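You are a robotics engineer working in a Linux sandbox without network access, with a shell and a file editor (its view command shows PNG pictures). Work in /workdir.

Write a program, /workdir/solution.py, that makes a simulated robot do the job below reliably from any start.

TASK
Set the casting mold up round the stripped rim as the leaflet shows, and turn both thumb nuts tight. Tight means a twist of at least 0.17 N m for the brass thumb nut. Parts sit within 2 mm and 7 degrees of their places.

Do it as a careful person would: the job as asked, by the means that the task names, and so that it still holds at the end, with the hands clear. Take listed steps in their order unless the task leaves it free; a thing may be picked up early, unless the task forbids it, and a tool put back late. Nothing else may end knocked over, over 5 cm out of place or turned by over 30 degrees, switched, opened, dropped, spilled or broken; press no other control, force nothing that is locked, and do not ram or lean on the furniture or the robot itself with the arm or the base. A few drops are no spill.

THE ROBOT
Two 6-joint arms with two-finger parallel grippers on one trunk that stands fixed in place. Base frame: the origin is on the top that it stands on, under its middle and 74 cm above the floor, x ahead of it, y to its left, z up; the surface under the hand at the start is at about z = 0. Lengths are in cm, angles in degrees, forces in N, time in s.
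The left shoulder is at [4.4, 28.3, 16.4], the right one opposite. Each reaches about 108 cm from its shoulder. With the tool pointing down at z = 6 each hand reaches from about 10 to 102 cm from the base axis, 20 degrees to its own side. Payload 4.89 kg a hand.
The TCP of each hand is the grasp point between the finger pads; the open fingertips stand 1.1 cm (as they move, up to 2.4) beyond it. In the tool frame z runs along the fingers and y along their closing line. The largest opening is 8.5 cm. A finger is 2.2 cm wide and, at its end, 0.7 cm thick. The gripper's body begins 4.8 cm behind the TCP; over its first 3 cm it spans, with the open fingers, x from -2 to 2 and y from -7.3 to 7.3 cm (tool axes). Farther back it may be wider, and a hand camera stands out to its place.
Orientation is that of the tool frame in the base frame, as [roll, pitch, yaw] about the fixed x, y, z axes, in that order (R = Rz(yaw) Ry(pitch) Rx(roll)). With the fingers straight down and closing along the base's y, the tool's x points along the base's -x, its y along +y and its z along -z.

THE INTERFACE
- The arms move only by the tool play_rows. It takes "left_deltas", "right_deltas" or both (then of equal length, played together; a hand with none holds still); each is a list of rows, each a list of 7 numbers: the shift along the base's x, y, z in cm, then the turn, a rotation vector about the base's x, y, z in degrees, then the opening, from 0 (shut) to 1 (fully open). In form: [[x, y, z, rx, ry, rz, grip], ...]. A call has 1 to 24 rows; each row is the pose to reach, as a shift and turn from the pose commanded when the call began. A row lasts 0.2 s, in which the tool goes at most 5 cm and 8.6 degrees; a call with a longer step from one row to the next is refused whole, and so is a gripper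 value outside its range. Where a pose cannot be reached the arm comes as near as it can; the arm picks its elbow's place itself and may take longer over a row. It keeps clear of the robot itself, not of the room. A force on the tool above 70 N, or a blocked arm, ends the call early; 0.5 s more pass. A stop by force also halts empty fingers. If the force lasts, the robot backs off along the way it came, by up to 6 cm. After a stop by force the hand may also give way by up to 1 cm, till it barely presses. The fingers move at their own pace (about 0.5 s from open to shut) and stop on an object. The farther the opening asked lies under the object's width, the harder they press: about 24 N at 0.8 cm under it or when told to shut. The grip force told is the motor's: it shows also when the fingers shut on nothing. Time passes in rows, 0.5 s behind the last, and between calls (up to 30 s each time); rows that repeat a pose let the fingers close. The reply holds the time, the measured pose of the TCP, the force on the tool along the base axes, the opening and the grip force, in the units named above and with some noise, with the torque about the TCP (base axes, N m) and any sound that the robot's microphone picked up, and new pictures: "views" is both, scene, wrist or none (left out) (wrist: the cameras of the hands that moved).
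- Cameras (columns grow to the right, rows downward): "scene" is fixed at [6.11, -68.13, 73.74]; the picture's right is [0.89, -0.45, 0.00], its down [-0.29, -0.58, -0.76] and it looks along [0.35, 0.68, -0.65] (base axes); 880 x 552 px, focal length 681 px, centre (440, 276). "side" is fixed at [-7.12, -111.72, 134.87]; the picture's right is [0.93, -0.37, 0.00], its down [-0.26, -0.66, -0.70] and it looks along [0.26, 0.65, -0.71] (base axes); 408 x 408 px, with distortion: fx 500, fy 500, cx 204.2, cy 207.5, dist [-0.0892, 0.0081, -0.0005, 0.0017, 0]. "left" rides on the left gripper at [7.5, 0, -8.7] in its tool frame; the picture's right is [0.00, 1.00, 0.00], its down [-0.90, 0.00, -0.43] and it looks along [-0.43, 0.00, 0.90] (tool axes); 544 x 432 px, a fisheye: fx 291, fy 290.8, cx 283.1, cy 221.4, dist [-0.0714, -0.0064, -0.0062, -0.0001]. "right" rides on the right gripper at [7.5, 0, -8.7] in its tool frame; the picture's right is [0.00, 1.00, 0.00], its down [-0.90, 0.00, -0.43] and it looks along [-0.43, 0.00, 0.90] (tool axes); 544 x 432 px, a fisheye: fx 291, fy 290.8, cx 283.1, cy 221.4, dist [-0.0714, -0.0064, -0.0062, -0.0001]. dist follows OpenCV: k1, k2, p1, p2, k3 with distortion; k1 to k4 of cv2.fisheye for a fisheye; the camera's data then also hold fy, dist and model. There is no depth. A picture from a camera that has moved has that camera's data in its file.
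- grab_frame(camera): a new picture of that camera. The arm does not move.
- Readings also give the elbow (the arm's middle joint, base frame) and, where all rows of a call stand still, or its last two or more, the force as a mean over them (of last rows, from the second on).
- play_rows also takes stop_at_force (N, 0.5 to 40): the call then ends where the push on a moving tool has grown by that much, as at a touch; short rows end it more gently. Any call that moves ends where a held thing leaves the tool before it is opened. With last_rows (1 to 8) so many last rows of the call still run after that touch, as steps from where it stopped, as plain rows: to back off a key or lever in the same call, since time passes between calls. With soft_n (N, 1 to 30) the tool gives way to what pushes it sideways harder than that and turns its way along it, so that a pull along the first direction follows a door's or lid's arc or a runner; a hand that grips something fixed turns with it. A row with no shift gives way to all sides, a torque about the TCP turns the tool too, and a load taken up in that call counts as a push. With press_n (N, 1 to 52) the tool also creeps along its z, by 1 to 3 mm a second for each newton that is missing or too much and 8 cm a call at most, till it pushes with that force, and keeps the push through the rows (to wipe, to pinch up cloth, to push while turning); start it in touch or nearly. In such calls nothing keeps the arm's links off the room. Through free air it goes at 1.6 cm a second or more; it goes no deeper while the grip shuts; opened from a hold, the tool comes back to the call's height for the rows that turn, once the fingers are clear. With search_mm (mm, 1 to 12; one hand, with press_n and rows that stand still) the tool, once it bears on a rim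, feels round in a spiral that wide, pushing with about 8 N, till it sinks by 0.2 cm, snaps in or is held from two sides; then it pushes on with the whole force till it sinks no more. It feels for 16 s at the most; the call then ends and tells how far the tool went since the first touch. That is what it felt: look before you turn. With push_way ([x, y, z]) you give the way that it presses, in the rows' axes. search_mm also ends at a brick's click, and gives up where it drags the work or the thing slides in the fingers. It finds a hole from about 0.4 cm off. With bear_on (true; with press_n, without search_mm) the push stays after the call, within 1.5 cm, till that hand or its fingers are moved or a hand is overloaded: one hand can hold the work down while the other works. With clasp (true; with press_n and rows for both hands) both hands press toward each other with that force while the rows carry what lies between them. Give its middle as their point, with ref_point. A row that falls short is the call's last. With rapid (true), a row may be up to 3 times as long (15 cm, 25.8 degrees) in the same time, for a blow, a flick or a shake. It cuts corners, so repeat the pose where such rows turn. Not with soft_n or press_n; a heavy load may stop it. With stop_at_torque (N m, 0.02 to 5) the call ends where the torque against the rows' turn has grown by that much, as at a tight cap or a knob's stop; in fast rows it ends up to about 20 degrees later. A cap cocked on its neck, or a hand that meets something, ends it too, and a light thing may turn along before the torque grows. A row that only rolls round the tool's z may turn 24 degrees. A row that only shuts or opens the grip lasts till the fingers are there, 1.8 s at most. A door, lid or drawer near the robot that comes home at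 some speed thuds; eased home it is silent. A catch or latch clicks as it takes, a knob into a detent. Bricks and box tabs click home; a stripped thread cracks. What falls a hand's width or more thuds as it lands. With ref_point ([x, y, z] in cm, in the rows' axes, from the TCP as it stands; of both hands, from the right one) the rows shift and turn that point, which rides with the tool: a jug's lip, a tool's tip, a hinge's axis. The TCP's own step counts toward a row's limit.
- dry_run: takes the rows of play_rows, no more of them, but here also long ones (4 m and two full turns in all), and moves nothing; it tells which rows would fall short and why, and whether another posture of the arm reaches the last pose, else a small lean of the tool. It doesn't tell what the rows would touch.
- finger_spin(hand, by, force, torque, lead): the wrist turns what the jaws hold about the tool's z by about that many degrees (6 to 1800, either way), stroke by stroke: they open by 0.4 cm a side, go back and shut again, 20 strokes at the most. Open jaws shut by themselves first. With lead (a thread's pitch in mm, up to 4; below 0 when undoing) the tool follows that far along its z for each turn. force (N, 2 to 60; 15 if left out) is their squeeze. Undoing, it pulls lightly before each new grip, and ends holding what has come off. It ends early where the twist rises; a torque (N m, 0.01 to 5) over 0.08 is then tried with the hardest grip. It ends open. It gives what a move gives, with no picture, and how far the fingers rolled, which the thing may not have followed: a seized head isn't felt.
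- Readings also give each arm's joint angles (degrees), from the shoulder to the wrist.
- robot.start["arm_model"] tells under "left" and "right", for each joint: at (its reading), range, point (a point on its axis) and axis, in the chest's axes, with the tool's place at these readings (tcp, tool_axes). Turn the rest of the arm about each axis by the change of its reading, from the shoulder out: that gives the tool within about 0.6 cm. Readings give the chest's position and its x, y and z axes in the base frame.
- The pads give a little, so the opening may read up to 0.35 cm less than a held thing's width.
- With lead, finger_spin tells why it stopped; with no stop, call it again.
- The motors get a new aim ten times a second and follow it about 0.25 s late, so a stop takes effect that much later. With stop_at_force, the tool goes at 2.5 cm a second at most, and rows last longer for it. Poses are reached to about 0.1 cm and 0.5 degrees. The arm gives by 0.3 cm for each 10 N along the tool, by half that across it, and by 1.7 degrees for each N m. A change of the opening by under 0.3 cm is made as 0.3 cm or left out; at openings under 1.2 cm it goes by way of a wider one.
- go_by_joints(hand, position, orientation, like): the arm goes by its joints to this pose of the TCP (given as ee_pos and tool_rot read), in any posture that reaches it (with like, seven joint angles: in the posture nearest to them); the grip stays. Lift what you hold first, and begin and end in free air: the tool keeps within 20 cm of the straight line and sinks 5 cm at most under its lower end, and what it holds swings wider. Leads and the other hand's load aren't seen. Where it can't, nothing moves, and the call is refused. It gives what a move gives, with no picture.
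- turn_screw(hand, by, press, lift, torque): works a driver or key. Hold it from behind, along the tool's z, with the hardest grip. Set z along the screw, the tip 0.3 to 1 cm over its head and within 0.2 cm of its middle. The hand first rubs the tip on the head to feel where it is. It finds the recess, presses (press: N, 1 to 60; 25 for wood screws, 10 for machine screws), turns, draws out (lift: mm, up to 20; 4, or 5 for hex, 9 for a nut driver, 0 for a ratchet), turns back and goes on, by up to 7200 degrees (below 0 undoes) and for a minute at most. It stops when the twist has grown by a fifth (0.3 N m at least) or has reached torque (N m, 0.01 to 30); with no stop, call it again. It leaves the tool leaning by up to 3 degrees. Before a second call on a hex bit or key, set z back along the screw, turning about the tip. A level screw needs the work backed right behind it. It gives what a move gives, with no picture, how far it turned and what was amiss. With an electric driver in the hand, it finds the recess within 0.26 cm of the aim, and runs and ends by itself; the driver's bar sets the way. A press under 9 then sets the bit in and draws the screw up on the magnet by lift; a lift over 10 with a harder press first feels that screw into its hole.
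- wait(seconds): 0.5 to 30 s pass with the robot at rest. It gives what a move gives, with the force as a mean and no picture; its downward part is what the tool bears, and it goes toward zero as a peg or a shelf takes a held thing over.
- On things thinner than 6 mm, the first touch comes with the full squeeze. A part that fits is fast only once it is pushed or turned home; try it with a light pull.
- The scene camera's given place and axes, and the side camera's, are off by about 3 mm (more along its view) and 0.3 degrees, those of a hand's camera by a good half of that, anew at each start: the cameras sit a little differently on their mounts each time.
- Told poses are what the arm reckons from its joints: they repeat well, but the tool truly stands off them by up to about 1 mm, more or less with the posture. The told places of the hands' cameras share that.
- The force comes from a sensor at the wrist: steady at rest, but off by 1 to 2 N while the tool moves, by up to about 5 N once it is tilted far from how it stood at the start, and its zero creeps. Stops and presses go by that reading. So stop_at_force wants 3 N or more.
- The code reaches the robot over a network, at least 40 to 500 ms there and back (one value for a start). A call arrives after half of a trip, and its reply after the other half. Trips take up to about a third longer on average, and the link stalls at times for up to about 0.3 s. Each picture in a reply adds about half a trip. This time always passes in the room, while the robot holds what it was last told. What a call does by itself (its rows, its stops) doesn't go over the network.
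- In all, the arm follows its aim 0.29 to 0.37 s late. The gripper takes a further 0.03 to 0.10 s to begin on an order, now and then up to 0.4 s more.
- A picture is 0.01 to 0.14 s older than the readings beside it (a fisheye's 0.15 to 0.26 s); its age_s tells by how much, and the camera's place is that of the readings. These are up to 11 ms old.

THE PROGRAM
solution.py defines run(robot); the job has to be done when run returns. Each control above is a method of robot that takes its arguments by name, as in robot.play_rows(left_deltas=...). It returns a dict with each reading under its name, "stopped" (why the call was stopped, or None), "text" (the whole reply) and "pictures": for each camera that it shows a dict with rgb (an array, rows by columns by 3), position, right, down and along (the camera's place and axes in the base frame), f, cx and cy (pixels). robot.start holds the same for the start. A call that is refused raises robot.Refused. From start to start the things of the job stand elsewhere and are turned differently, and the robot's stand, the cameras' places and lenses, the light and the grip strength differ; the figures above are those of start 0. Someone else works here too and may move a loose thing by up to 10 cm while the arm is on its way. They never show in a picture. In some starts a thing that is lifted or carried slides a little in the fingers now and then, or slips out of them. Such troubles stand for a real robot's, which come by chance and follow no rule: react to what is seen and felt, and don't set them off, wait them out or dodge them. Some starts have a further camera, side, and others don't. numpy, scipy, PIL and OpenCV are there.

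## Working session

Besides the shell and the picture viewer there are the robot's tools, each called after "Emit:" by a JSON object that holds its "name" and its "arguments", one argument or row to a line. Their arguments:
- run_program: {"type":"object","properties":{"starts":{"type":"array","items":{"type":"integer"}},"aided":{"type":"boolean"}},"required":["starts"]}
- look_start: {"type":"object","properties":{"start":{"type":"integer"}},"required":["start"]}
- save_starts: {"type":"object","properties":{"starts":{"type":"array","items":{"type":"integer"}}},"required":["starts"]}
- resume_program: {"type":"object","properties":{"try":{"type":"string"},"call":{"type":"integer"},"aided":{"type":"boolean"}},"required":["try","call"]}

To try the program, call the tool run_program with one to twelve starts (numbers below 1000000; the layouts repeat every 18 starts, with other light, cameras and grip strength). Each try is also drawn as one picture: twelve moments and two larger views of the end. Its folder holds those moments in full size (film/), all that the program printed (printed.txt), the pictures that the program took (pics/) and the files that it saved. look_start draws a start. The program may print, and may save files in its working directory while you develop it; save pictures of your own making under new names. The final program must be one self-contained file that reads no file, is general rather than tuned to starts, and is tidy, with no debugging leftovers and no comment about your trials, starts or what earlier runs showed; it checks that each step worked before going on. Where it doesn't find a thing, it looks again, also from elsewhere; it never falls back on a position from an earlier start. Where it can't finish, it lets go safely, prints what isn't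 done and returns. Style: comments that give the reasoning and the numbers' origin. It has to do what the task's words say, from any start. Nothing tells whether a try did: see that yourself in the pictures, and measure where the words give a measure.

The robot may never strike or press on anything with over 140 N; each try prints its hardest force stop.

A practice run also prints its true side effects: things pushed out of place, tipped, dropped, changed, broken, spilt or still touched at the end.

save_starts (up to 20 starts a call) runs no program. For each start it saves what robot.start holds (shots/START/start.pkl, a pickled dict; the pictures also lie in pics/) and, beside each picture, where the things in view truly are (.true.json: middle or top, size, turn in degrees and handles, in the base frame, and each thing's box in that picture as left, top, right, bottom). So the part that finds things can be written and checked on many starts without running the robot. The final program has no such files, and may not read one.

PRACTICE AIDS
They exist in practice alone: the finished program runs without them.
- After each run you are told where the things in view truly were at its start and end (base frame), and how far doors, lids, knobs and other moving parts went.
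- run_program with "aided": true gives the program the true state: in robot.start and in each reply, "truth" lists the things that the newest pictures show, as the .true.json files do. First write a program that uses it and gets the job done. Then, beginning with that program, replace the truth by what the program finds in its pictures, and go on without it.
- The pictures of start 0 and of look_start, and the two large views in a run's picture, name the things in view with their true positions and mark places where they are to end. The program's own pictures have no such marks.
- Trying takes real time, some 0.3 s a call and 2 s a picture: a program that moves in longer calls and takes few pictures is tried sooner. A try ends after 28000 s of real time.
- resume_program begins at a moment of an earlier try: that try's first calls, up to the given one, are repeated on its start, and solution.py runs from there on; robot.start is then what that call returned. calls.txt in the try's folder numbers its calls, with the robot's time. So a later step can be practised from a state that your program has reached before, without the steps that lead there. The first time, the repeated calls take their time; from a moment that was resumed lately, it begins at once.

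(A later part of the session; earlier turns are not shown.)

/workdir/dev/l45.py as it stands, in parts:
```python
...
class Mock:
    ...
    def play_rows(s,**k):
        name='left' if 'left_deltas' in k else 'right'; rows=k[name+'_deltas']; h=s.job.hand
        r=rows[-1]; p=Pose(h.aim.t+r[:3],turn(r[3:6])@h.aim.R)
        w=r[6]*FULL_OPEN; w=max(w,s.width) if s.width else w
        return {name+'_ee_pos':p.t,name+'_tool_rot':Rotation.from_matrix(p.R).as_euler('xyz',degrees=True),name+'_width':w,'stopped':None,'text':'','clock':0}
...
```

Emit:
{"name": "run_program", "arguments": {
  "starts": [0,12,26,29,46,49,50,31,32,34,35,37],
  "aided": true
}}

```text
start 0: the program ran to its end; ended at 2 s after 1 calls; force stops 0; side effects: none; picture: runs/024_start0/film.png
truly, at the start (base frame, cm): green pattern plate middle [44.3, 14.5, 1.5], turned -90.0 degrees; stripped master rim middle [21.8, -15.7, 1.5], turned -12.0 degrees; red pouring cone middle [16.3, 14.7, 1.6], turned 160.0 degrees; yellow register dome middle [26.2, -14.3, 1.4], turned -117.0 degrees; yellow register dome middle [16.6, -9.9, 0.8], turned 77.0 degrees; long mold wall middle [32.0, 22.5, 3.2], turned -90.0 degrees; short mold wall middle [25.2, 22.5, 3.2], turned -90.0 degrees; long mold wall middle [35.4, 22.5, 3.2], turned -90.0 degrees; short mold wall middle [28.6, 22.5, 3.2], turned -90.0 degrees; black clamp frame middle [42.8, -27.0, 1.0], turned -90.0 degrees; brass thumb nut middle [24.8, -26.2, 1.3], turned 124.0 degrees; brass thumb nut middle [34.9, -28.2, 1.3], turned -136.0 degrees; casting mold leaflet middle [60.9, -4.0, 13.9], turned -90.0 degrees; slotted wall stand middle [30.3, 22.5, 1.3], turned -90.0 degrees; shipping label middle [25.5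, -48.0, 7.5], turned -90.0 degrees; mold base middle [38.3, -4.0, 4.4], turned -90.0 degrees
truly, at the end (base frame, cm): green pattern plate middle [44.3, 14.5, 1.5], turned -90.0 degrees; stripped master rim middle [21.8, -15.7, 1.5], turned -12.0 degrees; red pouring cone middle [16.3, 14.7, 1.6], turned 160.0 degrees; yellow register dome middle [26.2, -14.3, 1.4], turned -117.0 degrees; yellow register dome middle [16.6, -9.9, 0.8], turned 77.0 degrees; long mold wall middle [32.0, 22.5, 3.2], turned -90.0 degrees; short mold wall middle [25.2, 22.5, 3.2], turned -90.0 degrees; long mold wall middle [35.4, 22.5, 3.2], turned -90.0 degrees; short mold wall middle [28.6, 22.5, 3.2], turned -90.0 degrees; black clamp frame middle [42.8, -27.0, 1.0], turned -90.0 degrees; brass thumb nut middle [24.8, -26.2, 1.3], turned 124.0 degrees; brass thumb nut middle [34.9, -28.2, 1.3], turned -136.0 degrees; casting mold leaflet middle [60.9, -4.0, 13.9], turned -90.0 degrees; slotted wall stand middle [30.3, 22.5, 1.3], turned -90.0 degrees; shipping label middle [25.5, -48.0, 7.5], turned -90.0 degrees; mold base middle [38.3, -4.0, 4.4], turned -90.0 degrees
GRIP 19.3 19.2

start 12: the program ran to its end; ended at 2 s after 1 calls; force stops 0; side effects: none; picture: runs/024_start12/film.png
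truly, at the start (base frame, cm): green pattern plate middle [44.3, 14.5, 1.5], turned -90.0 degrees; stripped master rim middle [16.9, -15.1, 1.3], turned 143.0 degrees; red pouring cone middle [25.2, -18.0, 2.2], turned 137.0 degrees; yellow register dome middle [30.5, -17.7, 1.4], turned -19.0 degrees; yellow register dome middle [24.1, -8.9, 1.4], turned -54.0 degrees; long mold wall middle [32.0, 22.5, 3.2], turned -90.0 degrees; short mold wall middle [25.2, 22.5, 3.2], turned -90.0 degrees; long mold wall middle [35.4, 22.5, 3.2], turned -90.0 degrees; short mold wall middle [28.6, 22.5, 3.2], turned -90.0 degrees; black clamp frame middle [42.8, -27.0, 1.0], turned -90.0 degrees; brass thumb nut middle [41.3, -16.3, 1.3], turned 100.0 degrees; brass thumb nut middle [18.0, -7.2, 1.3], turned -131.0 degrees; casting mold leaflet middle [60.9, -4.0, 13.9], turned -90.0 degrees; blue project board middle [44.8, -4.0, 0.3], turned -90.0 degrees; mold base middle [38.3, -4.0, 4.4], turned -90.0 degrees; slotted wall stand middle [30.3, 22.5, 1.3], turned -90.0 degrees
truly, at the end (base frame, cm): green pattern plate middle [44.3, 14.5, 1.5], turned -90.0 degrees; stripped master rim middle [16.9, -15.1, 1.3], turned 143.0 degrees; red pouring cone middle [25.2, -18.0, 2.2], turned 137.0 degrees; yellow register dome middle [30.5, -17.7, 1.4], turned -19.0 degrees; yellow register dome middle [24.1, -8.9, 1.4], turned -54.0 degrees; long mold wall middle [32.0, 22.5, 3.2], turned -90.0 degrees; short mold wall middle [25.2, 22.5, 3.2], turned -90.0 degrees; long mold wall middle [35.4, 22.5, 3.2], turned -90.0 degrees; short mold wall middle [28.6, 22.5, 3.2], turned -90.0 degrees; black clamp frame middle [42.8, -27.0, 1.0], turned -90.0 degrees; brass thumb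 nut middle [41.3, -16.3, 1.3], turned 100.0 degrees; brass thumb nut middle [18.0, -7.2, 1.3], turned -131.0 degrees; casting mold leaflet middle [60.9, -4.0, 13.9], turned -90.0 degrees; blue project board middle [44.8, -4.0, 0.3], turned -90.0 degrees; mold base middle [38.3, -4.0, 4.4], turned -90.0 degrees; slotted wall stand middle [30.3, 22.5, 1.3], turned -90.0 degrees
GRIP 19.2 21.0

start 26: the program ran to its end; ended at 2 s after 1 calls; force stops 0; side effects: none; picture: runs/024_start26/film.png
truly, at the start (base frame, cm): green pattern plate middle [41.8, 25.2, 1.5], turned -94.0 degrees; stripped master rim middle [20.0, 17.4, 1.5], turned 66.0 degrees; red pouring cone middle [28.7, -24.9, 2.2], turned 82.0 degrees; yellow register dome middle [31.9, 7.2, 1.4], turned 80.0 degrees; yellow register dome middle [20.3, 3.6, 1.4], turned -89.0 degrees; long mold wall middle [32.0, 22.5, 3.2], turned -90.0 degrees; short mold wall middle [25.2, 22.5, 3.2], turned -90.0 degrees; long mold wall middle [35.4, 22.5, 3.2], turned -90.0 degrees; short mold wall middle [28.6, 22.5, 3.2], turned -90.0 degrees; black clamp frame middle [40.4, -30.6, 1.0], turned 171.0 degrees; brass thumb nut middle [33.3, -15.2, 1.3], turned -180.0 degrees; brass thumb nut middle [21.2, -7.4, 1.3], turned 123.0 degrees; casting mold leaflet middle [60.9, -4.0, 13.9], turned -90.0 degrees; slotted wall stand middle [30.3, 22.5, 1.3], turned -90.0 degrees; blue project board middle [44.8, -4.0, 0.3], turned -90.0 degrees; mold base middle [38.3, -4.0, 4.4], turned -90.0 degrees
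truly, at the end (base frame, cm): green pattern plate middle [41.8, 25.2, 1.5], turned -94.0 degrees; stripped master rim middle [20.0, 17.4, 1.5], turned 66.0 degrees; red pouring cone middle [28.7, -24.9, 2.2], turned 82.0 degrees; yellow register dome middle [31.9, 7.2, 1.4], turned 80.0 degrees; yellow register dome middle [20.3, 3.6, 1.4], turned -89.0 degrees; long mold wall middle [32.0, 22.5, 3.2], turned -90.0 degrees; short mold wall middle [25.2, 22.5, 3.2], turned -90.0 degrees; long mold wall middle [35.4, 22.5, 3.2], turned -90.0 degrees; short mold wall middle [28.6, 22.5, 3.2], turned -90.0 degrees; black clamp frame middle [40.4, -30.6, 1.0], turned 171.0 degrees; brass thumb nut middle [33.3, -15.2, 1.3], turned -180.0 degrees; brass thumb nut middle [21.2, -7.4, 1.3], turned 123.0 degrees; casting mold leaflet middle [60.9, -4.0, 13.9], turned -90.0 degrees; slotted wall stand middle [30.3, 22.5, 1.3], turned -90.0 degrees; blue project board middle [44.8, -4.0, 0.3], turned -90.0 degrees; mold base middle [38.3, -4.0, 4.4], turned -90.0 degrees
GRIP 27.8 28.3

start 29: the program ran to its end; ended at 3 s after 1 calls; force stops 0; side effects: none; picture: runs/024_start29/film.png
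truly, at the start (base frame, cm): green pattern plate middle [44.4, 18.5, 1.5], turned 113.0 degrees; stripped master rim middle [19.4, 1.2, 1.5], turned -70.0 degrees; red pouring cone middle [29.9, 12.2, 2.2], turned 133.0 degrees; yellow register dome middle [29.7, 6.3, 1.4], turned -16.0 degrees; yellow register dome middle [11.8, 0.2, 0.8], turned 174.0 degrees; long mold wall middle [32.0, 22.5, 3.2], turned -90.0 degrees; short mold wall middle [25.2, 22.5, 3.2], turned -90.0 degrees; long mold wall middle [35.4, 22.5, 3.2], turned -90.0 degrees; short mold wall middle [28.6, 22.5, 3.2], turned -90.0 degrees; black clamp frame middle [42.8, -27.0, 1.0], turned -90.0 degrees; brass thumb nut middle [19.0, 7.6, 1.3], turned -165.0 degrees; brass thumb nut middle [30.7, -17.9, 1.3], turned -120.0 degrees; casting mold leaflet middle [60.9, -4.0, 13.9], turned -90.0 degrees; blue project board middle [44.8, -4.0, 0.3], turned -90.0 degrees; mold base middle [38.3, -4.0, 4.4], turned -90.0 degrees; slotted wall stand middle [30.3, 22.5, 1.3], turned -90.0 degrees
truly, at the end (base frame, cm): green pattern plate middle [44.4, 18.5, 1.5], turned 113.0 degrees; stripped master rim middle [19.4, 1.2, 1.5], turned -70.0 degrees; red pouring cone middle [29.9, 12.2, 2.2], turned 133.0 degrees; yellow register dome middle [29.7, 6.3, 1.4], turned -16.0 degrees; yellow register dome middle [11.8, 0.2, 0.8], turned 174.0 degrees; long mold wall middle [32.0, 22.5, 3.2], turned -90.0 degrees; short mold wall middle [25.2, 22.5, 3.2], turned -90.0 degrees; long mold wall middle [35.4, 22.5, 3.2], turned -90.0 degrees; short mold wall middle [28.6, 22.5, 3.2], turned -90.0 degrees; black clamp frame middle [42.8, -27.0, 1.0], turned -90.0 degrees; brass thumb nut middle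 [19.0, 7.6, 1.3], turned -165.0 degrees; brass thumb nut middle [30.7, -17.9, 1.3], turned -120.0 degrees; casting mold leaflet middle [60.9, -4.0, 13.9], turned -90.0 degrees; blue project board middle [44.8, -4.0, 0.3], turned -90.0 degrees; mold base middle [38.3, -4.0, 4.4], turned -90.0 degrees; slotted wall stand middle [30.3, 22.5, 1.3], turned -90.0 degrees
GRIP 27.2 27.4

start 46: the program ran to its end; ended at 3 s after 1 calls; force stops 0; side effects: none; picture: runs/024_start46/film.png
truly, at the start (base frame, cm): green pattern plate middle [46.7, 24.1, 1.5], turned 63.0 degrees; stripped master rim middle [29.6, 5.8, 1.5], turned -169.0 degrees; red pouring cone middle [20.6, 14.4, 2.2], turned -154.0 degrees; yellow register dome middle [24.1, 3.0, 1.4], turned -176.0 degrees; yellow register dome middle [28.4, -2.8, 1.4], turned -116.0 degrees; long mold wall middle [32.0, 22.5, 3.2], turned -90.0 degrees; short mold wall middle [25.2, 22.5, 3.2], turned -90.0 degrees; long mold wall middle [35.4, 22.5, 3.2], turned -90.0 degrees; short mold wall middle [28.6, 22.5, 3.2], turned -90.0 degrees; black clamp frame middle [40.4, -26.5, 1.0], turned 3.0 degrees; brass thumb nut middle [22.6, -12.2, 1.3], turned -161.0 degrees; brass thumb nut middle [22.7, -30.0, 1.3], turned -123.0 degrees; casting mold leaflet middle [60.9, -4.0, 13.9], turned -90.0 degrees; blue project board middle [44.8, -4.0, 0.3], turned -90.0 degrees; slotted wall stand middle [30.3, 22.5, 1.3], turned -90.0 degrees; mold base middle [38.3, -4.0, 4.4], turned -90.0 degrees
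truly, at the end (base frame, cm): green pattern plate middle [46.7, 24.1, 1.5], turned 63.0 degrees; stripped master rim middle [29.6, 5.8, 1.5], turned -169.0 degrees; red pouring cone middle [20.6, 14.4, 2.2], turned -154.0 degrees; yellow register dome middle [24.1, 3.0, 1.4], turned -176.0 degrees; yellow register dome middle [28.4, -2.8, 1.4], turned -116.0 degrees; long mold wall middle [32.0, 22.5, 3.2], turned -90.0 degrees; short mold wall middle [25.2, 22.5, 3.2], turned -90.0 degrees; long mold wall middle [35.4, 22.5, 3.2], turned -90.0 degrees; short mold wall middle [28.6, 22.5, 3.2], turned -90.0 degrees; black clamp frame middle [40.4, -26.5, 1.0], turned 3.0 degrees; brass thumb nut middle [22.6, -12.2, 1.3], turned -161.0 degrees; brass thumb nut middle [22.7, -30.0, 1.3], turned -123.0 degrees; casting mold leaflet middle [60.9, -4.0, 13.9], turned -90.0 degrees; blue project board middle [44.8, -4.0, 0.3], turned -90.0 degrees; slotted wall stand middle [30.3, 22.5, 1.3], turned -90.0 degrees; mold base middle [38.3, -4.0, 4.4], turned -90.0 degrees
GRIP 17.0 15.9

start 49: the program ran to its end; ended at 2 s after 1 calls; force stops 0; side effects: none; picture: runs/024_start49/film.png
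truly, at the start (base frame, cm): green pattern plate middle [43.7, 13.8, 1.5], turned -48.0 degrees; stripped master rim middle [19.0, 20.1, 1.5], turned 13.0 degrees; red pouring cone middle [22.8, -11.8, 2.2], turned 144.0 degrees; yellow register dome middle [30.7, -16.3, 1.4], turned 67.0 degrees; yellow register dome middle [20.3, 11.3, 1.4], turned 118.0 degrees; long mold wall middle [32.0, 22.5, 3.2], turned -90.0 degrees; short mold wall middle [25.2, 22.5, 3.2], turned -90.0 degrees; long mold wall middle [35.4, 22.5, 3.2], turned -90.0 degrees; short mold wall middle [28.6, 22.5, 3.2], turned -90.0 degrees; black clamp frame middle [42.8, -27.0, 1.0], turned -90.0 degrees; brass thumb nut middle [25.6, -18.3, 1.3], turned 10.0 degrees; brass thumb nut middle [33.7, -30.2, 1.3], turned -131.0 degrees; casting mold leaflet middle [60.9, -4.0, 13.9], turned -90.0 degrees; shipping label middle [25.5, -48.0, 7.5], turned -90.0 degrees; slotted wall stand middle [30.3, 22.5, 1.3], turned -90.0 degrees; label feeder middle [28.1, -48.0, 3.8], turned -90.0 degrees
truly, at the end (base frame, cm): green pattern plate middle [43.7, 13.8, 1.5], turned -48.0 degrees; stripped master rim middle [19.0, 20.1, 1.5], turned 13.0 degrees; red pouring cone middle [22.8, -11.8, 2.2], turned 144.0 degrees; yellow register dome middle [30.7, -16.3, 1.4], turned 67.0 degrees; yellow register dome middle [20.3, 11.3, 1.4], turned 118.0 degrees; long mold wall middle [32.0, 22.5, 3.2], turned -90.0 degrees; short mold wall middle [25.2, 22.5, 3.2], turned -90.0 degrees; long mold wall middle [35.4, 22.5, 3.2], turned -90.0 degrees; short mold wall middle [28.6, 22.5, 3.2], turned -90.0 degrees; black clamp frame middle [42.8, -27.0, 1.0], turned -90.0 degrees; brass thumb nut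 middle [25.6, -18.3, 1.3], turned 10.0 degrees; brass thumb nut middle [33.7, -30.2, 1.3], turned -131.0 degrees; casting mold leaflet middle [60.9, -4.0, 13.9], turned -90.0 degrees; shipping label middle [25.5, -48.0, 7.5], turned -90.0 degrees; slotted wall stand middle [30.3, 22.5, 1.3], turned -90.0 degrees; label feeder middle [28.1, -48.0, 3.8], turned -90.0 degrees
GRIP 28.5 32.6

start 50: the program ran to its end; ended at 3 s after 1 calls; force stops 0; side effects: none; picture: runs/024_start50/film.png
truly, at the start (base frame, cm): green pattern plate middle [44.3, 28.5, 1.5], turned -52.0 degrees; stripped master rim middle [18.0, 11.5, 1.5], turned -87.0 degrees; red pouring cone middle [16.3, 3.9, 1.6], turned 177.0 degrees; yellow register dome middle [20.3, -23.6, 1.4], turned 175.0 degrees; yellow register dome middle [29.5, -15.3, 1.4], turned 6.0 degrees; long mold wall middle [32.0, 22.5, 3.2], turned -90.0 degrees; short mold wall middle [25.2, 22.5, 3.2], turned -90.0 degrees; long mold wall middle [35.4, 22.5, 3.2], turned -90.0 degrees; short mold wall middle [28.6, 22.5, 3.2], turned -90.0 degrees; black clamp frame middle [41.5, -29.5, 1.0], turned 95.0 degrees; brass thumb nut middle [23.5, 3.1, 1.3], turned -70.0 degrees; brass thumb nut middle [19.5, -27.8, 1.3], turned -96.0 degrees; casting mold leaflet middle [60.9, -4.0, 13.9], turned -90.0 degrees; blue project board middle [44.8, -4.0, 0.3], turned -90.0 degrees; slotted wall stand middle [30.3, 22.5, 1.3], turned -90.0 degrees; mold base middle [38.3, -4.0, 4.4], turned -90.0 degrees
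truly, at the end (base frame, cm): green pattern plate middle [44.3, 28.5, 1.5], turned -52.0 degrees; stripped master rim middle [18.0, 11.5, 1.5], turned -87.0 degrees; red pouring cone middle [16.3, 3.9, 1.6], turned 177.0 degrees; yellow register dome middle [20.3, -23.6, 1.4], turned 175.0 degrees; yellow register dome middle [29.5, -15.3, 1.4], turned 6.0 degrees; long mold wall middle [32.0, 22.5, 3.2], turned -90.0 degrees; short mold wall middle [25.2, 22.5, 3.2], turned -90.0 degrees; long mold wall middle [35.4, 22.5, 3.2], turned -90.0 degrees; short mold wall middle [28.6, 22.5, 3.2], turned -90.0 degrees; black clamp frame middle [41.5, -29.5, 1.0], turned 95.0 degrees; brass thumb nut middle [23.5, 3.1, 1.3], turned -70.0 degrees; brass thumb nut middle [19.5, -27.8, 1.3], turned -96.0 degrees; casting mold leaflet middle [60.9, -4.0, 13.9], turned -90.0 degrees; blue project board middle [44.8, -4.0, 0.3], turned -90.0 degrees; slotted wall stand middle [30.3, 22.5, 1.3], turned -90.0 degrees; mold base middle [38.3, -4.0, 4.4], turned -90.0 degrees
GRIP 30.9 28.3

start 31: the program ran to its end; ended at 2 s after 1 calls; force stops 0; side effects: none; picture: runs/024_start31/film.png
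truly, at the start (base frame, cm): green pattern plate middle [43.7, 13.8, 1.5], turned -48.0 degrees; stripped master rim middle [19.0, 20.1, 1.5], turned 13.0 degrees; red pouring cone middle [22.8, -11.8, 2.2], turned 144.0 degrees; yellow register dome middle [30.7, -16.3, 1.4], turned 67.0 degrees; yellow register dome middle [20.3, 11.3, 1.4], turned 118.0 degrees; long mold wall middle [32.0, 22.5, 3.2], turned -90.0 degrees; short mold wall middle [25.2, 22.5, 3.2], turned -90.0 degrees; long mold wall middle [35.4, 22.5, 3.2], turned -90.0 degrees; short mold wall middle [28.6, 22.5, 3.2], turned -90.0 degrees; black clamp frame middle [42.8, -27.0, 1.0], turned -90.0 degrees; brass thumb nut middle [25.6, -18.3, 1.3], turned 10.0 degrees; brass thumb nut middle [33.7, -30.2, 1.3], turned -131.0 degrees; casting mold leaflet middle [60.9, -4.0, 13.9], turned -90.0 degrees; blue project board middle [44.8, -4.0, 0.3], turned -90.0 degrees; mold base middle [38.3, -4.0, 4.4], turned -90.0 degrees; slotted wall stand middle [30.3, 22.5, 1.3], turned -90.0 degrees
truly, at the end (base frame, cm): green pattern plate middle [43.7, 13.8, 1.5], turned -48.0 degrees; stripped master rim middle [19.0, 20.1, 1.5], turned 13.0 degrees; red pouring cone middle [22.8, -11.8, 2.2], turned 144.0 degrees; yellow register dome middle [30.7, -16.3, 1.4], turned 67.0 degrees; yellow register dome middle [20.3, 11.3, 1.4], turned 118.0 degrees; long mold wall middle [32.0, 22.5, 3.2], turned -90.0 degrees; short mold wall middle [25.2, 22.5, 3.2], turned -90.0 degrees; long mold wall middle [35.4, 22.5, 3.2], turned -90.0 degrees; short mold wall middle [28.6, 22.5, 3.2], turned -90.0 degrees; black clamp frame middle [42.8, -27.0, 1.0], turned -90.0 degrees; brass thumb nut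 middle [25.6, -18.3, 1.3], turned 10.0 degrees; brass thumb nut middle [33.7, -30.2, 1.3], turned -131.0 degrees; casting mold leaflet middle [60.9, -4.0, 13.9], turned -90.0 degrees; blue project board middle [44.8, -4.0, 0.3], turned -90.0 degrees; mold base middle [38.3, -4.0, 4.4], turned -90.0 degrees; slotted wall stand middle [30.3, 22.5, 1.3], turned -90.0 degrees
GRIP 35.1 32.3

start 32: the program ran to its end; ended at 2 s after 1 calls; force stops 0; side effects: none; picture: runs/024_start32/film.png
truly, at the start (base frame, cm): green pattern plate middle [44.3, 28.5, 1.5], turned -52.0 degrees; stripped master rim middle [18.0, 11.5, 1.5], turned -87.0 degrees; red pouring cone middle [16.3, 3.9, 1.6], turned 177.0 degrees; yellow register dome middle [20.3, -23.6, 1.4], turned 175.0 degrees; yellow register dome middle [29.5, -15.3, 1.4], turned 6.0 degrees; long mold wall middle [32.0, 22.5, 3.2], turned -90.0 degrees; short mold wall middle [25.2, 22.5, 3.2], turned -90.0 degrees; long mold wall middle [35.4, 22.5, 3.2], turned -90.0 degrees; short mold wall middle [28.6, 22.5, 3.2], turned -90.0 degrees; black clamp frame middle [41.5, -29.5, 1.0], turned 95.0 degrees; brass thumb nut middle [23.5, 3.1, 1.3], turned -70.0 degrees; brass thumb nut middle [19.5, -27.8, 1.3], turned -96.0 degrees; casting mold leaflet middle [60.9, -4.0, 13.9], turned -90.0 degrees; blue project board middle [44.8, -4.0, 0.3], turned -90.0 degrees; mold base middle [38.3, -4.0, 4.4], turned -90.0 degrees; slotted wall stand middle [30.3, 22.5, 1.3], turned -90.0 degrees
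truly, at the end (base frame, cm): green pattern plate middle [44.3, 28.5, 1.5], turned -52.0 degrees; stripped master rim middle [18.0, 11.5, 1.5], turned -87.0 degrees; red pouring cone middle [16.3, 3.9, 1.6], turned 177.0 degrees; yellow register dome middle [20.3, -23.6, 1.4], turned 175.0 degrees; yellow register dome middle [29.5, -15.3, 1.4], turned 6.0 degrees; long mold wall middle [32.0, 22.5, 3.2], turned -90.0 degrees; short mold wall middle [25.2, 22.5, 3.2], turned -90.0 degrees; long mold wall middle [35.4, 22.5, 3.2], turned -90.0 degrees; short mold wall middle [28.6, 22.5, 3.2], turned -90.0 degrees; black clamp frame middle [41.5, -29.5, 1.0], turned 95.0 degrees; brass thumb nut middle [23.5, 3.1, 1.3], turned -70.0 degrees; brass thumb nut middle [19.5, -27.8, 1.3], turned -96.0 degrees; casting mold leaflet middle [60.9, -4.0, 13.9], turned -90.0 degrees; blue project board middle [44.8, -4.0, 0.3], turned -90.0 degrees; mold base middle [38.3, -4.0, 4.4], turned -90.0 degrees; slotted wall stand middle [30.3, 22.5, 1.3], turned -90.0 degrees
GRIP 28.0 27.9

start 34: the program ran to its end; ended at 2 s after 1 calls; force stops 0; side effects: none; picture: runs/024_start34/film.png
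truly, at the start (base frame, cm): green pattern plate middle [44.3, 14.5, 1.5], turned -90.0 degrees; stripped master rim middle [23.7, 4.2, 1.5], turned -104.0 degrees; red pouring cone middle [22.6, -5.0, 2.2], turned -164.0 degrees; yellow register dome middle [36.5, 10.9, 1.4], turned 165.0 degrees; yellow register dome middle [16.3, 2.4, 0.8], turned -48.0 degrees; long mold wall middle [32.0, 22.5, 3.2], turned -90.0 degrees; short mold wall middle [25.2, 22.5, 3.2], turned -90.0 degrees; long mold wall middle [35.4, 22.5, 3.2], turned -90.0 degrees; short mold wall middle [28.6, 22.5, 3.2], turned -90.0 degrees; black clamp frame middle [42.8, -27.0, 1.0], turned -90.0 degrees; brass thumb nut middle [30.4, 7.3, 1.3], turned 178.0 degrees; brass thumb nut middle [40.7, -16.3, 1.3], turned 3.0 degrees; casting mold leaflet middle [60.9, -4.0, 13.9], turned -90.0 degrees; blue project board middle [44.8, -4.0, 0.3], turned -90.0 degrees; slotted wall stand middle [30.3, 22.5, 1.3], turned -90.0 degrees; teal club t-shirt middle [30.5, 49.1, 4.1], its own corners (two of the hem, then the upper outer ends) [[16.9, 53.5, 0.2], [30.5, 50.9, 0.1], [21.9, 41.4, 0.3], [23.5, 57.0, 0.1]], the middle of its top edge [44.4, 48.2, 0.9], 13% lying open
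truly, at the end (base frame, cm): green pattern plate middle [44.3, 14.5, 1.5], turned -90.0 degrees; stripped master rim middle [23.7, 4.2, 1.5], turned -104.0 degrees; red pouring cone middle [22.6, -5.0, 2.2], turned -164.0 degrees; yellow register dome middle [36.5, 10.9, 1.4], turned 165.0 degrees; yellow register dome middle [16.3, 2.4, 0.8], turned -48.0 degrees; long mold wall middle [32.0, 22.5, 3.2], turned -90.0 degrees; short mold wall middle [25.2, 22.5, 3.2], turned -90.0 degrees; long mold wall middle [35.4, 22.5, 3.2], turned -90.0 degrees; short mold wall middle [28.6, 22.5, 3.2], turned -90.0 degrees; black clamp frame middle [42.8, -27.0, 1.0], turned -90.0 degrees; brass thumb nut middle [30.4, 7.3, 1.3], turned 178.0 degrees; brass thumb nut middle [40.7, -16.3, 1.3], turned 3.0 degrees; casting mold leaflet middle [60.9, -4.0, 13.9], turned -90.0 degrees; blue project board middle [44.8, -4.0, 0.3], turned -90.0 degrees; slotted wall stand middle [30.3, 22.5, 1.3], turned -90.0 degrees; teal club t-shirt middle [30.5, 49.1, 4.1], its own corners (two of the hem, then the upper outer ends) [[16.9, 53.5, 0.2], [30.5, 50.9, 0.1], [21.9, 41.4, 0.3], [23.5, 57.0, 0.1]], the middle of its top edge [44.4, 48.2, 0.9], 13% lying open
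GRIP 30.7 30.2

start 35: the program ran to its end; ended at 2 s after 1 calls; force stops 0; side effects: none; picture: runs/024_start35/film.png
truly, at the start (base frame, cm): green pattern plate middle [44.3, 14.5, 1.5], turned -90.0 degrees; stripped master rim middle [29.1, 0.7, 1.5], turned -123.0 degrees; red pouring cone middle [21.4, -22.0, 2.2], turned -158.0 degrees; yellow register dome middle [25.2, -29.6, 1.4], turned -128.0 degrees; yellow register dome middle [18.8, 3.5, 1.4], turned -93.0 degrees; long mold wall middle [32.0, 22.5, 3.2], turned -90.0 degrees; short mold wall middle [25.2, 22.5, 3.2], turned -90.0 degrees; long mold wall middle [35.4, 22.5, 3.2], turned -90.0 degrees; short mold wall middle [28.6, 22.5, 3.2], turned -90.0 degrees; black clamp frame middle [37.6, -25.0, 1.0], turned -89.0 degrees; brass thumb nut middle [22.7, -7.5, 1.3], turned 15.0 degrees; brass thumb nut middle [28.0, -12.8, 1.3], turned 108.0 degrees; casting mold leaflet middle [60.9, -4.0, 13.9], turned -90.0 degrees; blue project board middle [44.8, -4.0, 0.3], turned -90.0 degrees; mold base middle [38.3, -4.0, 4.4], turned -90.0 degrees; slotted wall stand middle [30.3, 22.5, 1.3], turned -90.0 degrees
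truly, at the end (base frame, cm): green pattern plate middle [44.3, 14.5, 1.5], turned -90.0 degrees; stripped master rim middle [29.1, 0.7, 1.5], turned -123.0 degrees; red pouring cone middle [21.4, -22.0, 2.2], turned -158.0 degrees; yellow register dome middle [25.2, -29.6, 1.4], turned -128.0 degrees; yellow register dome middle [18.8, 3.5, 1.4], turned -93.0 degrees; long mold wall middle [32.0, 22.5, 3.2], turned -90.0 degrees; short mold wall middle [25.2, 22.5, 3.2], turned -90.0 degrees; long mold wall middle [35.4, 22.5, 3.2], turned -90.0 degrees; short mold wall middle [28.6, 22.5, 3.2], turned -90.0 degrees; black clamp frame middle [37.6, -25.0, 1.0], turned -89.0 degrees; brass thumb nut middle [22.7, -7.5, 1.3], turned 15.0 degrees; brass thumb nut middle [28.0, -12.8, 1.3], turned 108.0 degrees; casting mold leaflet middle [60.9, -4.0, 13.9], turned -90.0 degrees; blue project board middle [44.8, -4.0, 0.3], turned -90.0 degrees; mold base middle [38.3, -4.0, 4.4], turned -90.0 degrees; slotted wall stand middle [30.3, 22.5, 1.3], turned -90.0 degrees
GRIP 18.3 20.1

start 37: the program ran to its end; ended at 3 s after 1 calls; force stops 0; side effects: none; picture: runs/024_start37/film.png
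truly, at the start (base frame, cm): green pattern plate middle [44.6, 23.7, 1.5], turned -20.0 degrees; stripped master rim middle [19.4, 13.4, 1.5], turned -151.0 degrees; red pouring cone middle [11.7, -0.8, 1.6], turned 49.0 degrees; yellow register dome middle [16.2, -2.3, 0.8], turned 102.0 degrees; yellow register dome middle [21.6, -6.2, 1.4], turned -152.0 degrees; long mold wall middle [32.0, 22.5, 3.2], turned -90.0 degrees; short mold wall middle [25.2, 22.5, 3.2], turned -90.0 degrees; long mold wall middle [35.4, 22.5, 3.2], turned -90.0 degrees; short mold wall middle [28.6, 22.5, 3.2], turned -90.0 degrees; black clamp frame middle [38.4, -22.6, 1.0], turned -106.0 degrees; brass thumb nut middle [29.2, -12.4, 1.3], turned 124.0 degrees; brass thumb nut middle [25.4, -29.6, 1.3], turned -66.0 degrees; casting mold leaflet middle [60.9, -4.0, 13.9], turned -90.0 degrees; blue project board middle [44.8, -4.0, 0.3], turned -90.0 degrees; mold base middle [38.3, -4.0, 4.4], turned -90.0 degrees; teal club t-shirt middle [30.5, 49.1, 4.1], its own corners (two of the hem, then the upper outer ends) [[16.9, 53.5, 0.2], [30.5, 50.9, 0.1], [21.9, 41.4, 0.3], [23.5, 57.0, 0.1]], the middle of its top edge [44.4, 48.2, 0.9], 13% lying open
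truly, at the end (base frame, cm): green pattern plate middle [44.6, 23.7, 1.5], turned -20.0 degrees; stripped master rim middle [19.4, 13.4, 1.5], turned -151.0 degrees; red pouring cone middle [11.7, -0.8, 1.6], turned 49.0 degrees; yellow register dome middle [16.2, -2.3, 0.8], turned 102.0 degrees; yellow register dome middle [21.6, -6.2, 1.4], turned -152.0 degrees; long mold wall middle [32.0, 22.5, 3.2], turned -90.0 degrees; short mold wall middle [25.2, 22.5, 3.2], turned -90.0 degrees; long mold wall middle [35.4, 22.5, 3.2], turned -90.0 degrees; short mold wall middle [28.6, 22.5, 3.2], turned -90.0 degrees; black clamp frame middle [38.4, -22.6, 1.0], turned -106.0 degrees; brass thumb nut middle [29.2, -12.4, 1.3], turned 124.0 degrees; brass thumb nut middle [25.4, -29.6, 1.3], turned -66.0 degrees; casting mold leaflet middle [60.9, -4.0, 13.9], turned -90.0 degrees; blue project board middle [44.8, -4.0, 0.3], turned -90.0 degrees; mold base middle [38.3, -4.0, 4.4], turned -90.0 degrees; teal club t-shirt middle [30.5, 49.1, 4.1], its own corners (two of the hem, then the upper outer ends) [[16.9, 53.5, 0.2], [30.5, 50.9, 0.1], [21.9, 41.4, 0.3], [23.5, 57.0, 0.1]], the middle of its top edge [44.4, 48.2, 0.9], 13% lying open
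GRIP 32.6 32.2
```

```bash
cd /workdir; cat > solution.py <<'EOF'
import numpy as np
def run(robot):
    home = np.array(robot.start["left_ee_pos"])
    def state(label, r):
        p = np.array(r["left_ee_pos"]); d = home - p
        s = robot.play_rows(left_deltas=[[d[0], d[1], 0, 0, 0, 0, r["left_width"] / 8.53]] * 2, views="wrist")
        t = s.get("truth") or []
        nut = min((x for x in t if "nut" in x["name"]), key=lambda x: np.hypot(*(np.array(x["centre"]) - home)[:2]), default={})
        base = next((x for x in t if "mold base" in x["name"]), {})
        print(label, "rolled", r.get("fingers rolled"), "n", r.get("strokes"), (r["stopped"] or "")[-34:], "| nut", nut.get("yaw"), nut.get("centre"), "base", base.get("yaw"), "z %.2f" % p[2], "t %.0f" % r["clock"], flush=True)
    def spin(label, **k):
        r = robot.finger_spin(hand="left", **k); state(label, r); return r
    for _ in range(4):
        if spin("down", by=1080, lead=1.0)["stopped"]: break
    for T in (0.1, 0.14, 0.17, 0.2, 0.25, 0.3, 0.4):
        spin("T%.2f" % T, by=60, lead=1.0, torque=T)
    spin("T.4 f60", by=40, lead=1.0, torque=0.4, force=60)
    for T in (0.1, 0.15, 0.2, 0.25, 0.3, 0.5):
        r = spin("undo T%.2f" % T, by=-15, lead=-1.0, torque=T)
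    for back in (100, 140, 60):
        spin("back", by=-back, lead=-1.0, torque=0.5)
        spin("again .25", by=400, lead=1.0, torque=0.25)
        spin("more .4", by=30, lead=1.0, torque=0.4, force=60)
EOF
```

```text
(no output)
```

Emit:
{"name": "resume_program", "arguments": {
  "try": "023_start46",
  "call": 302,
  "aided": true
}}

```text
start 46: the program ran to its end; ended at 1113 s after 52 calls; force stops 0; side effects: none; picture: runs/025_start46/film.png
truly, at the start (base frame, cm): green pattern plate middle [46.7, 24.1, 1.5], turned 63.0 degrees; stripped master rim middle [29.6, 5.8, 1.5], turned -169.0 degrees; red pouring cone middle [20.6, 14.4, 2.2], turned -154.0 degrees; yellow register dome middle [24.1, 3.0, 1.4], turned -176.0 degrees; yellow register dome middle [28.4, -2.8, 1.4], turned -116.0 degrees; long mold wall middle [32.0, 22.5, 3.2], turned -90.0 degrees; short mold wall middle [25.2, 22.5, 3.2], turned -90.0 degrees; long mold wall middle [35.4, 22.5, 3.2], turned -90.0 degrees; short mold wall middle [28.6, 22.5, 3.2], turned -90.0 degrees; black clamp frame middle [40.4, -26.5, 1.0], turned 3.0 degrees; brass thumb nut middle [22.6, -12.2, 1.3], turned -161.0 degrees; brass thumb nut middle [22.7, -30.0, 1.3], turned -123.0 degrees; casting mold leaflet middle [60.9, -4.0, 13.9], turned -90.0 degrees; blue project board middle [44.8, -4.0, 0.3], turned -90.0 degrees; slotted wall stand middle [30.3, 22.5, 1.3], turned -90.0 degrees; mold base middle [38.3, -4.0, 4.4], turned -90.0 degrees
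truly, at the end (base frame, cm): green pattern plate middle [38.3, -3.7, 2.7], turned -90.0 degrees; stripped master rim middle [38.3, -3.3, 3.9], turned -173.0 degrees; red pouring cone middle [38.3, -6.8, 4.6], turned -167.0 degrees; yellow register dome middle [36.5, -0.5, 3.8], turned -103.0 degrees; yellow register dome middle [40.1, -0.5, 3.8], turned -114.0 degrees; long mold wall middle [35.0, -3.7, 4.0], turned -90.0 degrees; short mold wall middle [38.3, -9.0, 4.0], turned -180.0 degrees; long mold wall middle [41.6, -3.7, 4.0], turned -90.0 degrees; short mold wall middle [38.2, 1.6, 4.0], turned 1.0 degrees; black clamp frame middle [38.2, -3.7, 6.6], turned 90.0 degrees; brass thumb nut middle [38.2, 3.3, 7.7], turned 10.0 degrees; brass thumb nut middle [22.7, -30.0, 1.3], turned -123.0 degrees; mold base middle [38.3, -3.7, 4.4], turned -90.0 degrees; blue project board middle [44.8, -4.0, 0.3], turned -90.0 degrees; casting mold leaflet middle [60.9, -4.0, 13.9], turned -90.0 degrees; slotted wall stand middle [30.3, 22.5, 1.3], turned -90.0 degrees
down rolled 1050.0 n 7  | nut 69.0 [38.2, 3.0, 8.0] base -90.0 z 10.12 t 680
down rolled 900.0 n 6  | nut -110.0 [38.2, 3.1, 7.8] base -89.0 z 9.94 t 742
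down rolled 261.0 n 5 he strokes slip, at about 0.27 N m | nut 13.0 [38.1, 3.1, 7.7] base -89.0 z 9.84 t 787
T0.10 rolled 0.0 n 2 wrist rose to the torque asked for | nut 13.0 [38.1, 3.1, 7.7] base -89.0 z 9.87 t 800
T0.14 rolled 1.0 n 2 wrist rose to the torque asked for | nut 13.0 [38.1, 3.1, 7.7] base -89.0 z 9.84 t 814
T0.17 rolled 20.0 n 2 wrist rose to the torque asked for | nut 13.0 [38.1, 3.1, 7.7] base -89.0 z 9.88 t 828
T0.20 rolled 0.0 n 2 wrist rose to the torque asked for | nut 12.0 [38.1, 3.1, 7.7] base -89.0 z 9.88 t 841
T0.25 rolled 60.0 n 1  | nut 12.0 [38.1, 3.1, 7.7] base -89.0 z 9.86 t 851
T0.30 rolled 60.0 n 1  | nut 11.0 [38.1, 3.2, 7.7] base -89.0 z 9.87 t 860
T0.40 rolled 60.0 n 1  | nut 10.0 [38.1, 3.2, 7.7] base -89.0 z 9.92 t 868
T.4 f60 rolled 40.0 n 1  | nut 10.0 [38.2, 3.2, 7.7] base -89.0 z 9.96 t 884
undo T0.10 rolled 0.0 n 2 wrist rose to the torque asked for | nut 10.0 [38.1, 3.2, 7.7] base -89.0 z 9.94 t 898
undo T0.15 rolled 0.0 n 2 wrist rose to the torque asked for | nut 12.0 [38.1, 3.2, 7.7] base -89.0 z 9.94 t 912
undo T0.20 rolled -4.0 n 2 wrist rose to the torque asked for | nut 18.0 [38.1, 3.2, 7.7] base -89.0 z 9.98 t 926
undo T0.25 rolled -15.0 n 1  | nut 33.0 [38.1, 3.2, 7.7] base -89.0 z 10.00 t 933
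undo T0.30 rolled -15.0 n 1  | nut 48.0 [38.1, 3.2, 7.7] base -89.0 z 10.11 t 940
undo T0.50 rolled -15.0 n 1  | nut 62.0 [38.2, 3.2, 7.7] base -90.0 z 10.19 t 948
back rolled -100.0 n 2  | nut 163.0 [38.2, 3.2, 7.7] base -90.0 z 10.21 t 957
again .25 rolled 269.0 n 6 wrist rose to the torque asked for | nut 14.0 [38.2, 3.2, 7.7] base -90.0 z 10.20 t 996
more .4 rolled 30.0 n 1  | nut 13.0 [38.3, 3.2, 7.7] base -90.0 z 10.16 t 1005
back rolled -140.0 n 2  | nut 149.0 [38.3, 3.2, 7.7] base -90.0 z 10.22 t 1017
again .25 rolled 400.0 n 4  | nut 11.0 [38.3, 3.2, 7.7] base -90.0 z 10.09 t 1051
more .4 rolled 30.0 n 1  | nut 11.0 [38.3, 3.3, 7.7] base -90.0 z 10.09 t 1058
back rolled -60.0 n 1  | nut 48.0 [38.2, 3.3, 7.7] base -90.0 z 10.19 t 1066
again .25 rolled 400.0 n 4  | nut 11.0 [38.2, 3.3, 7.7] base -90.0 z 10.08 t 1103
more .4 rolled 30.0 n 1  | nut 10.0 [38.2, 3.3, 7.7] base -90.0 z 10.08 t 1111
```

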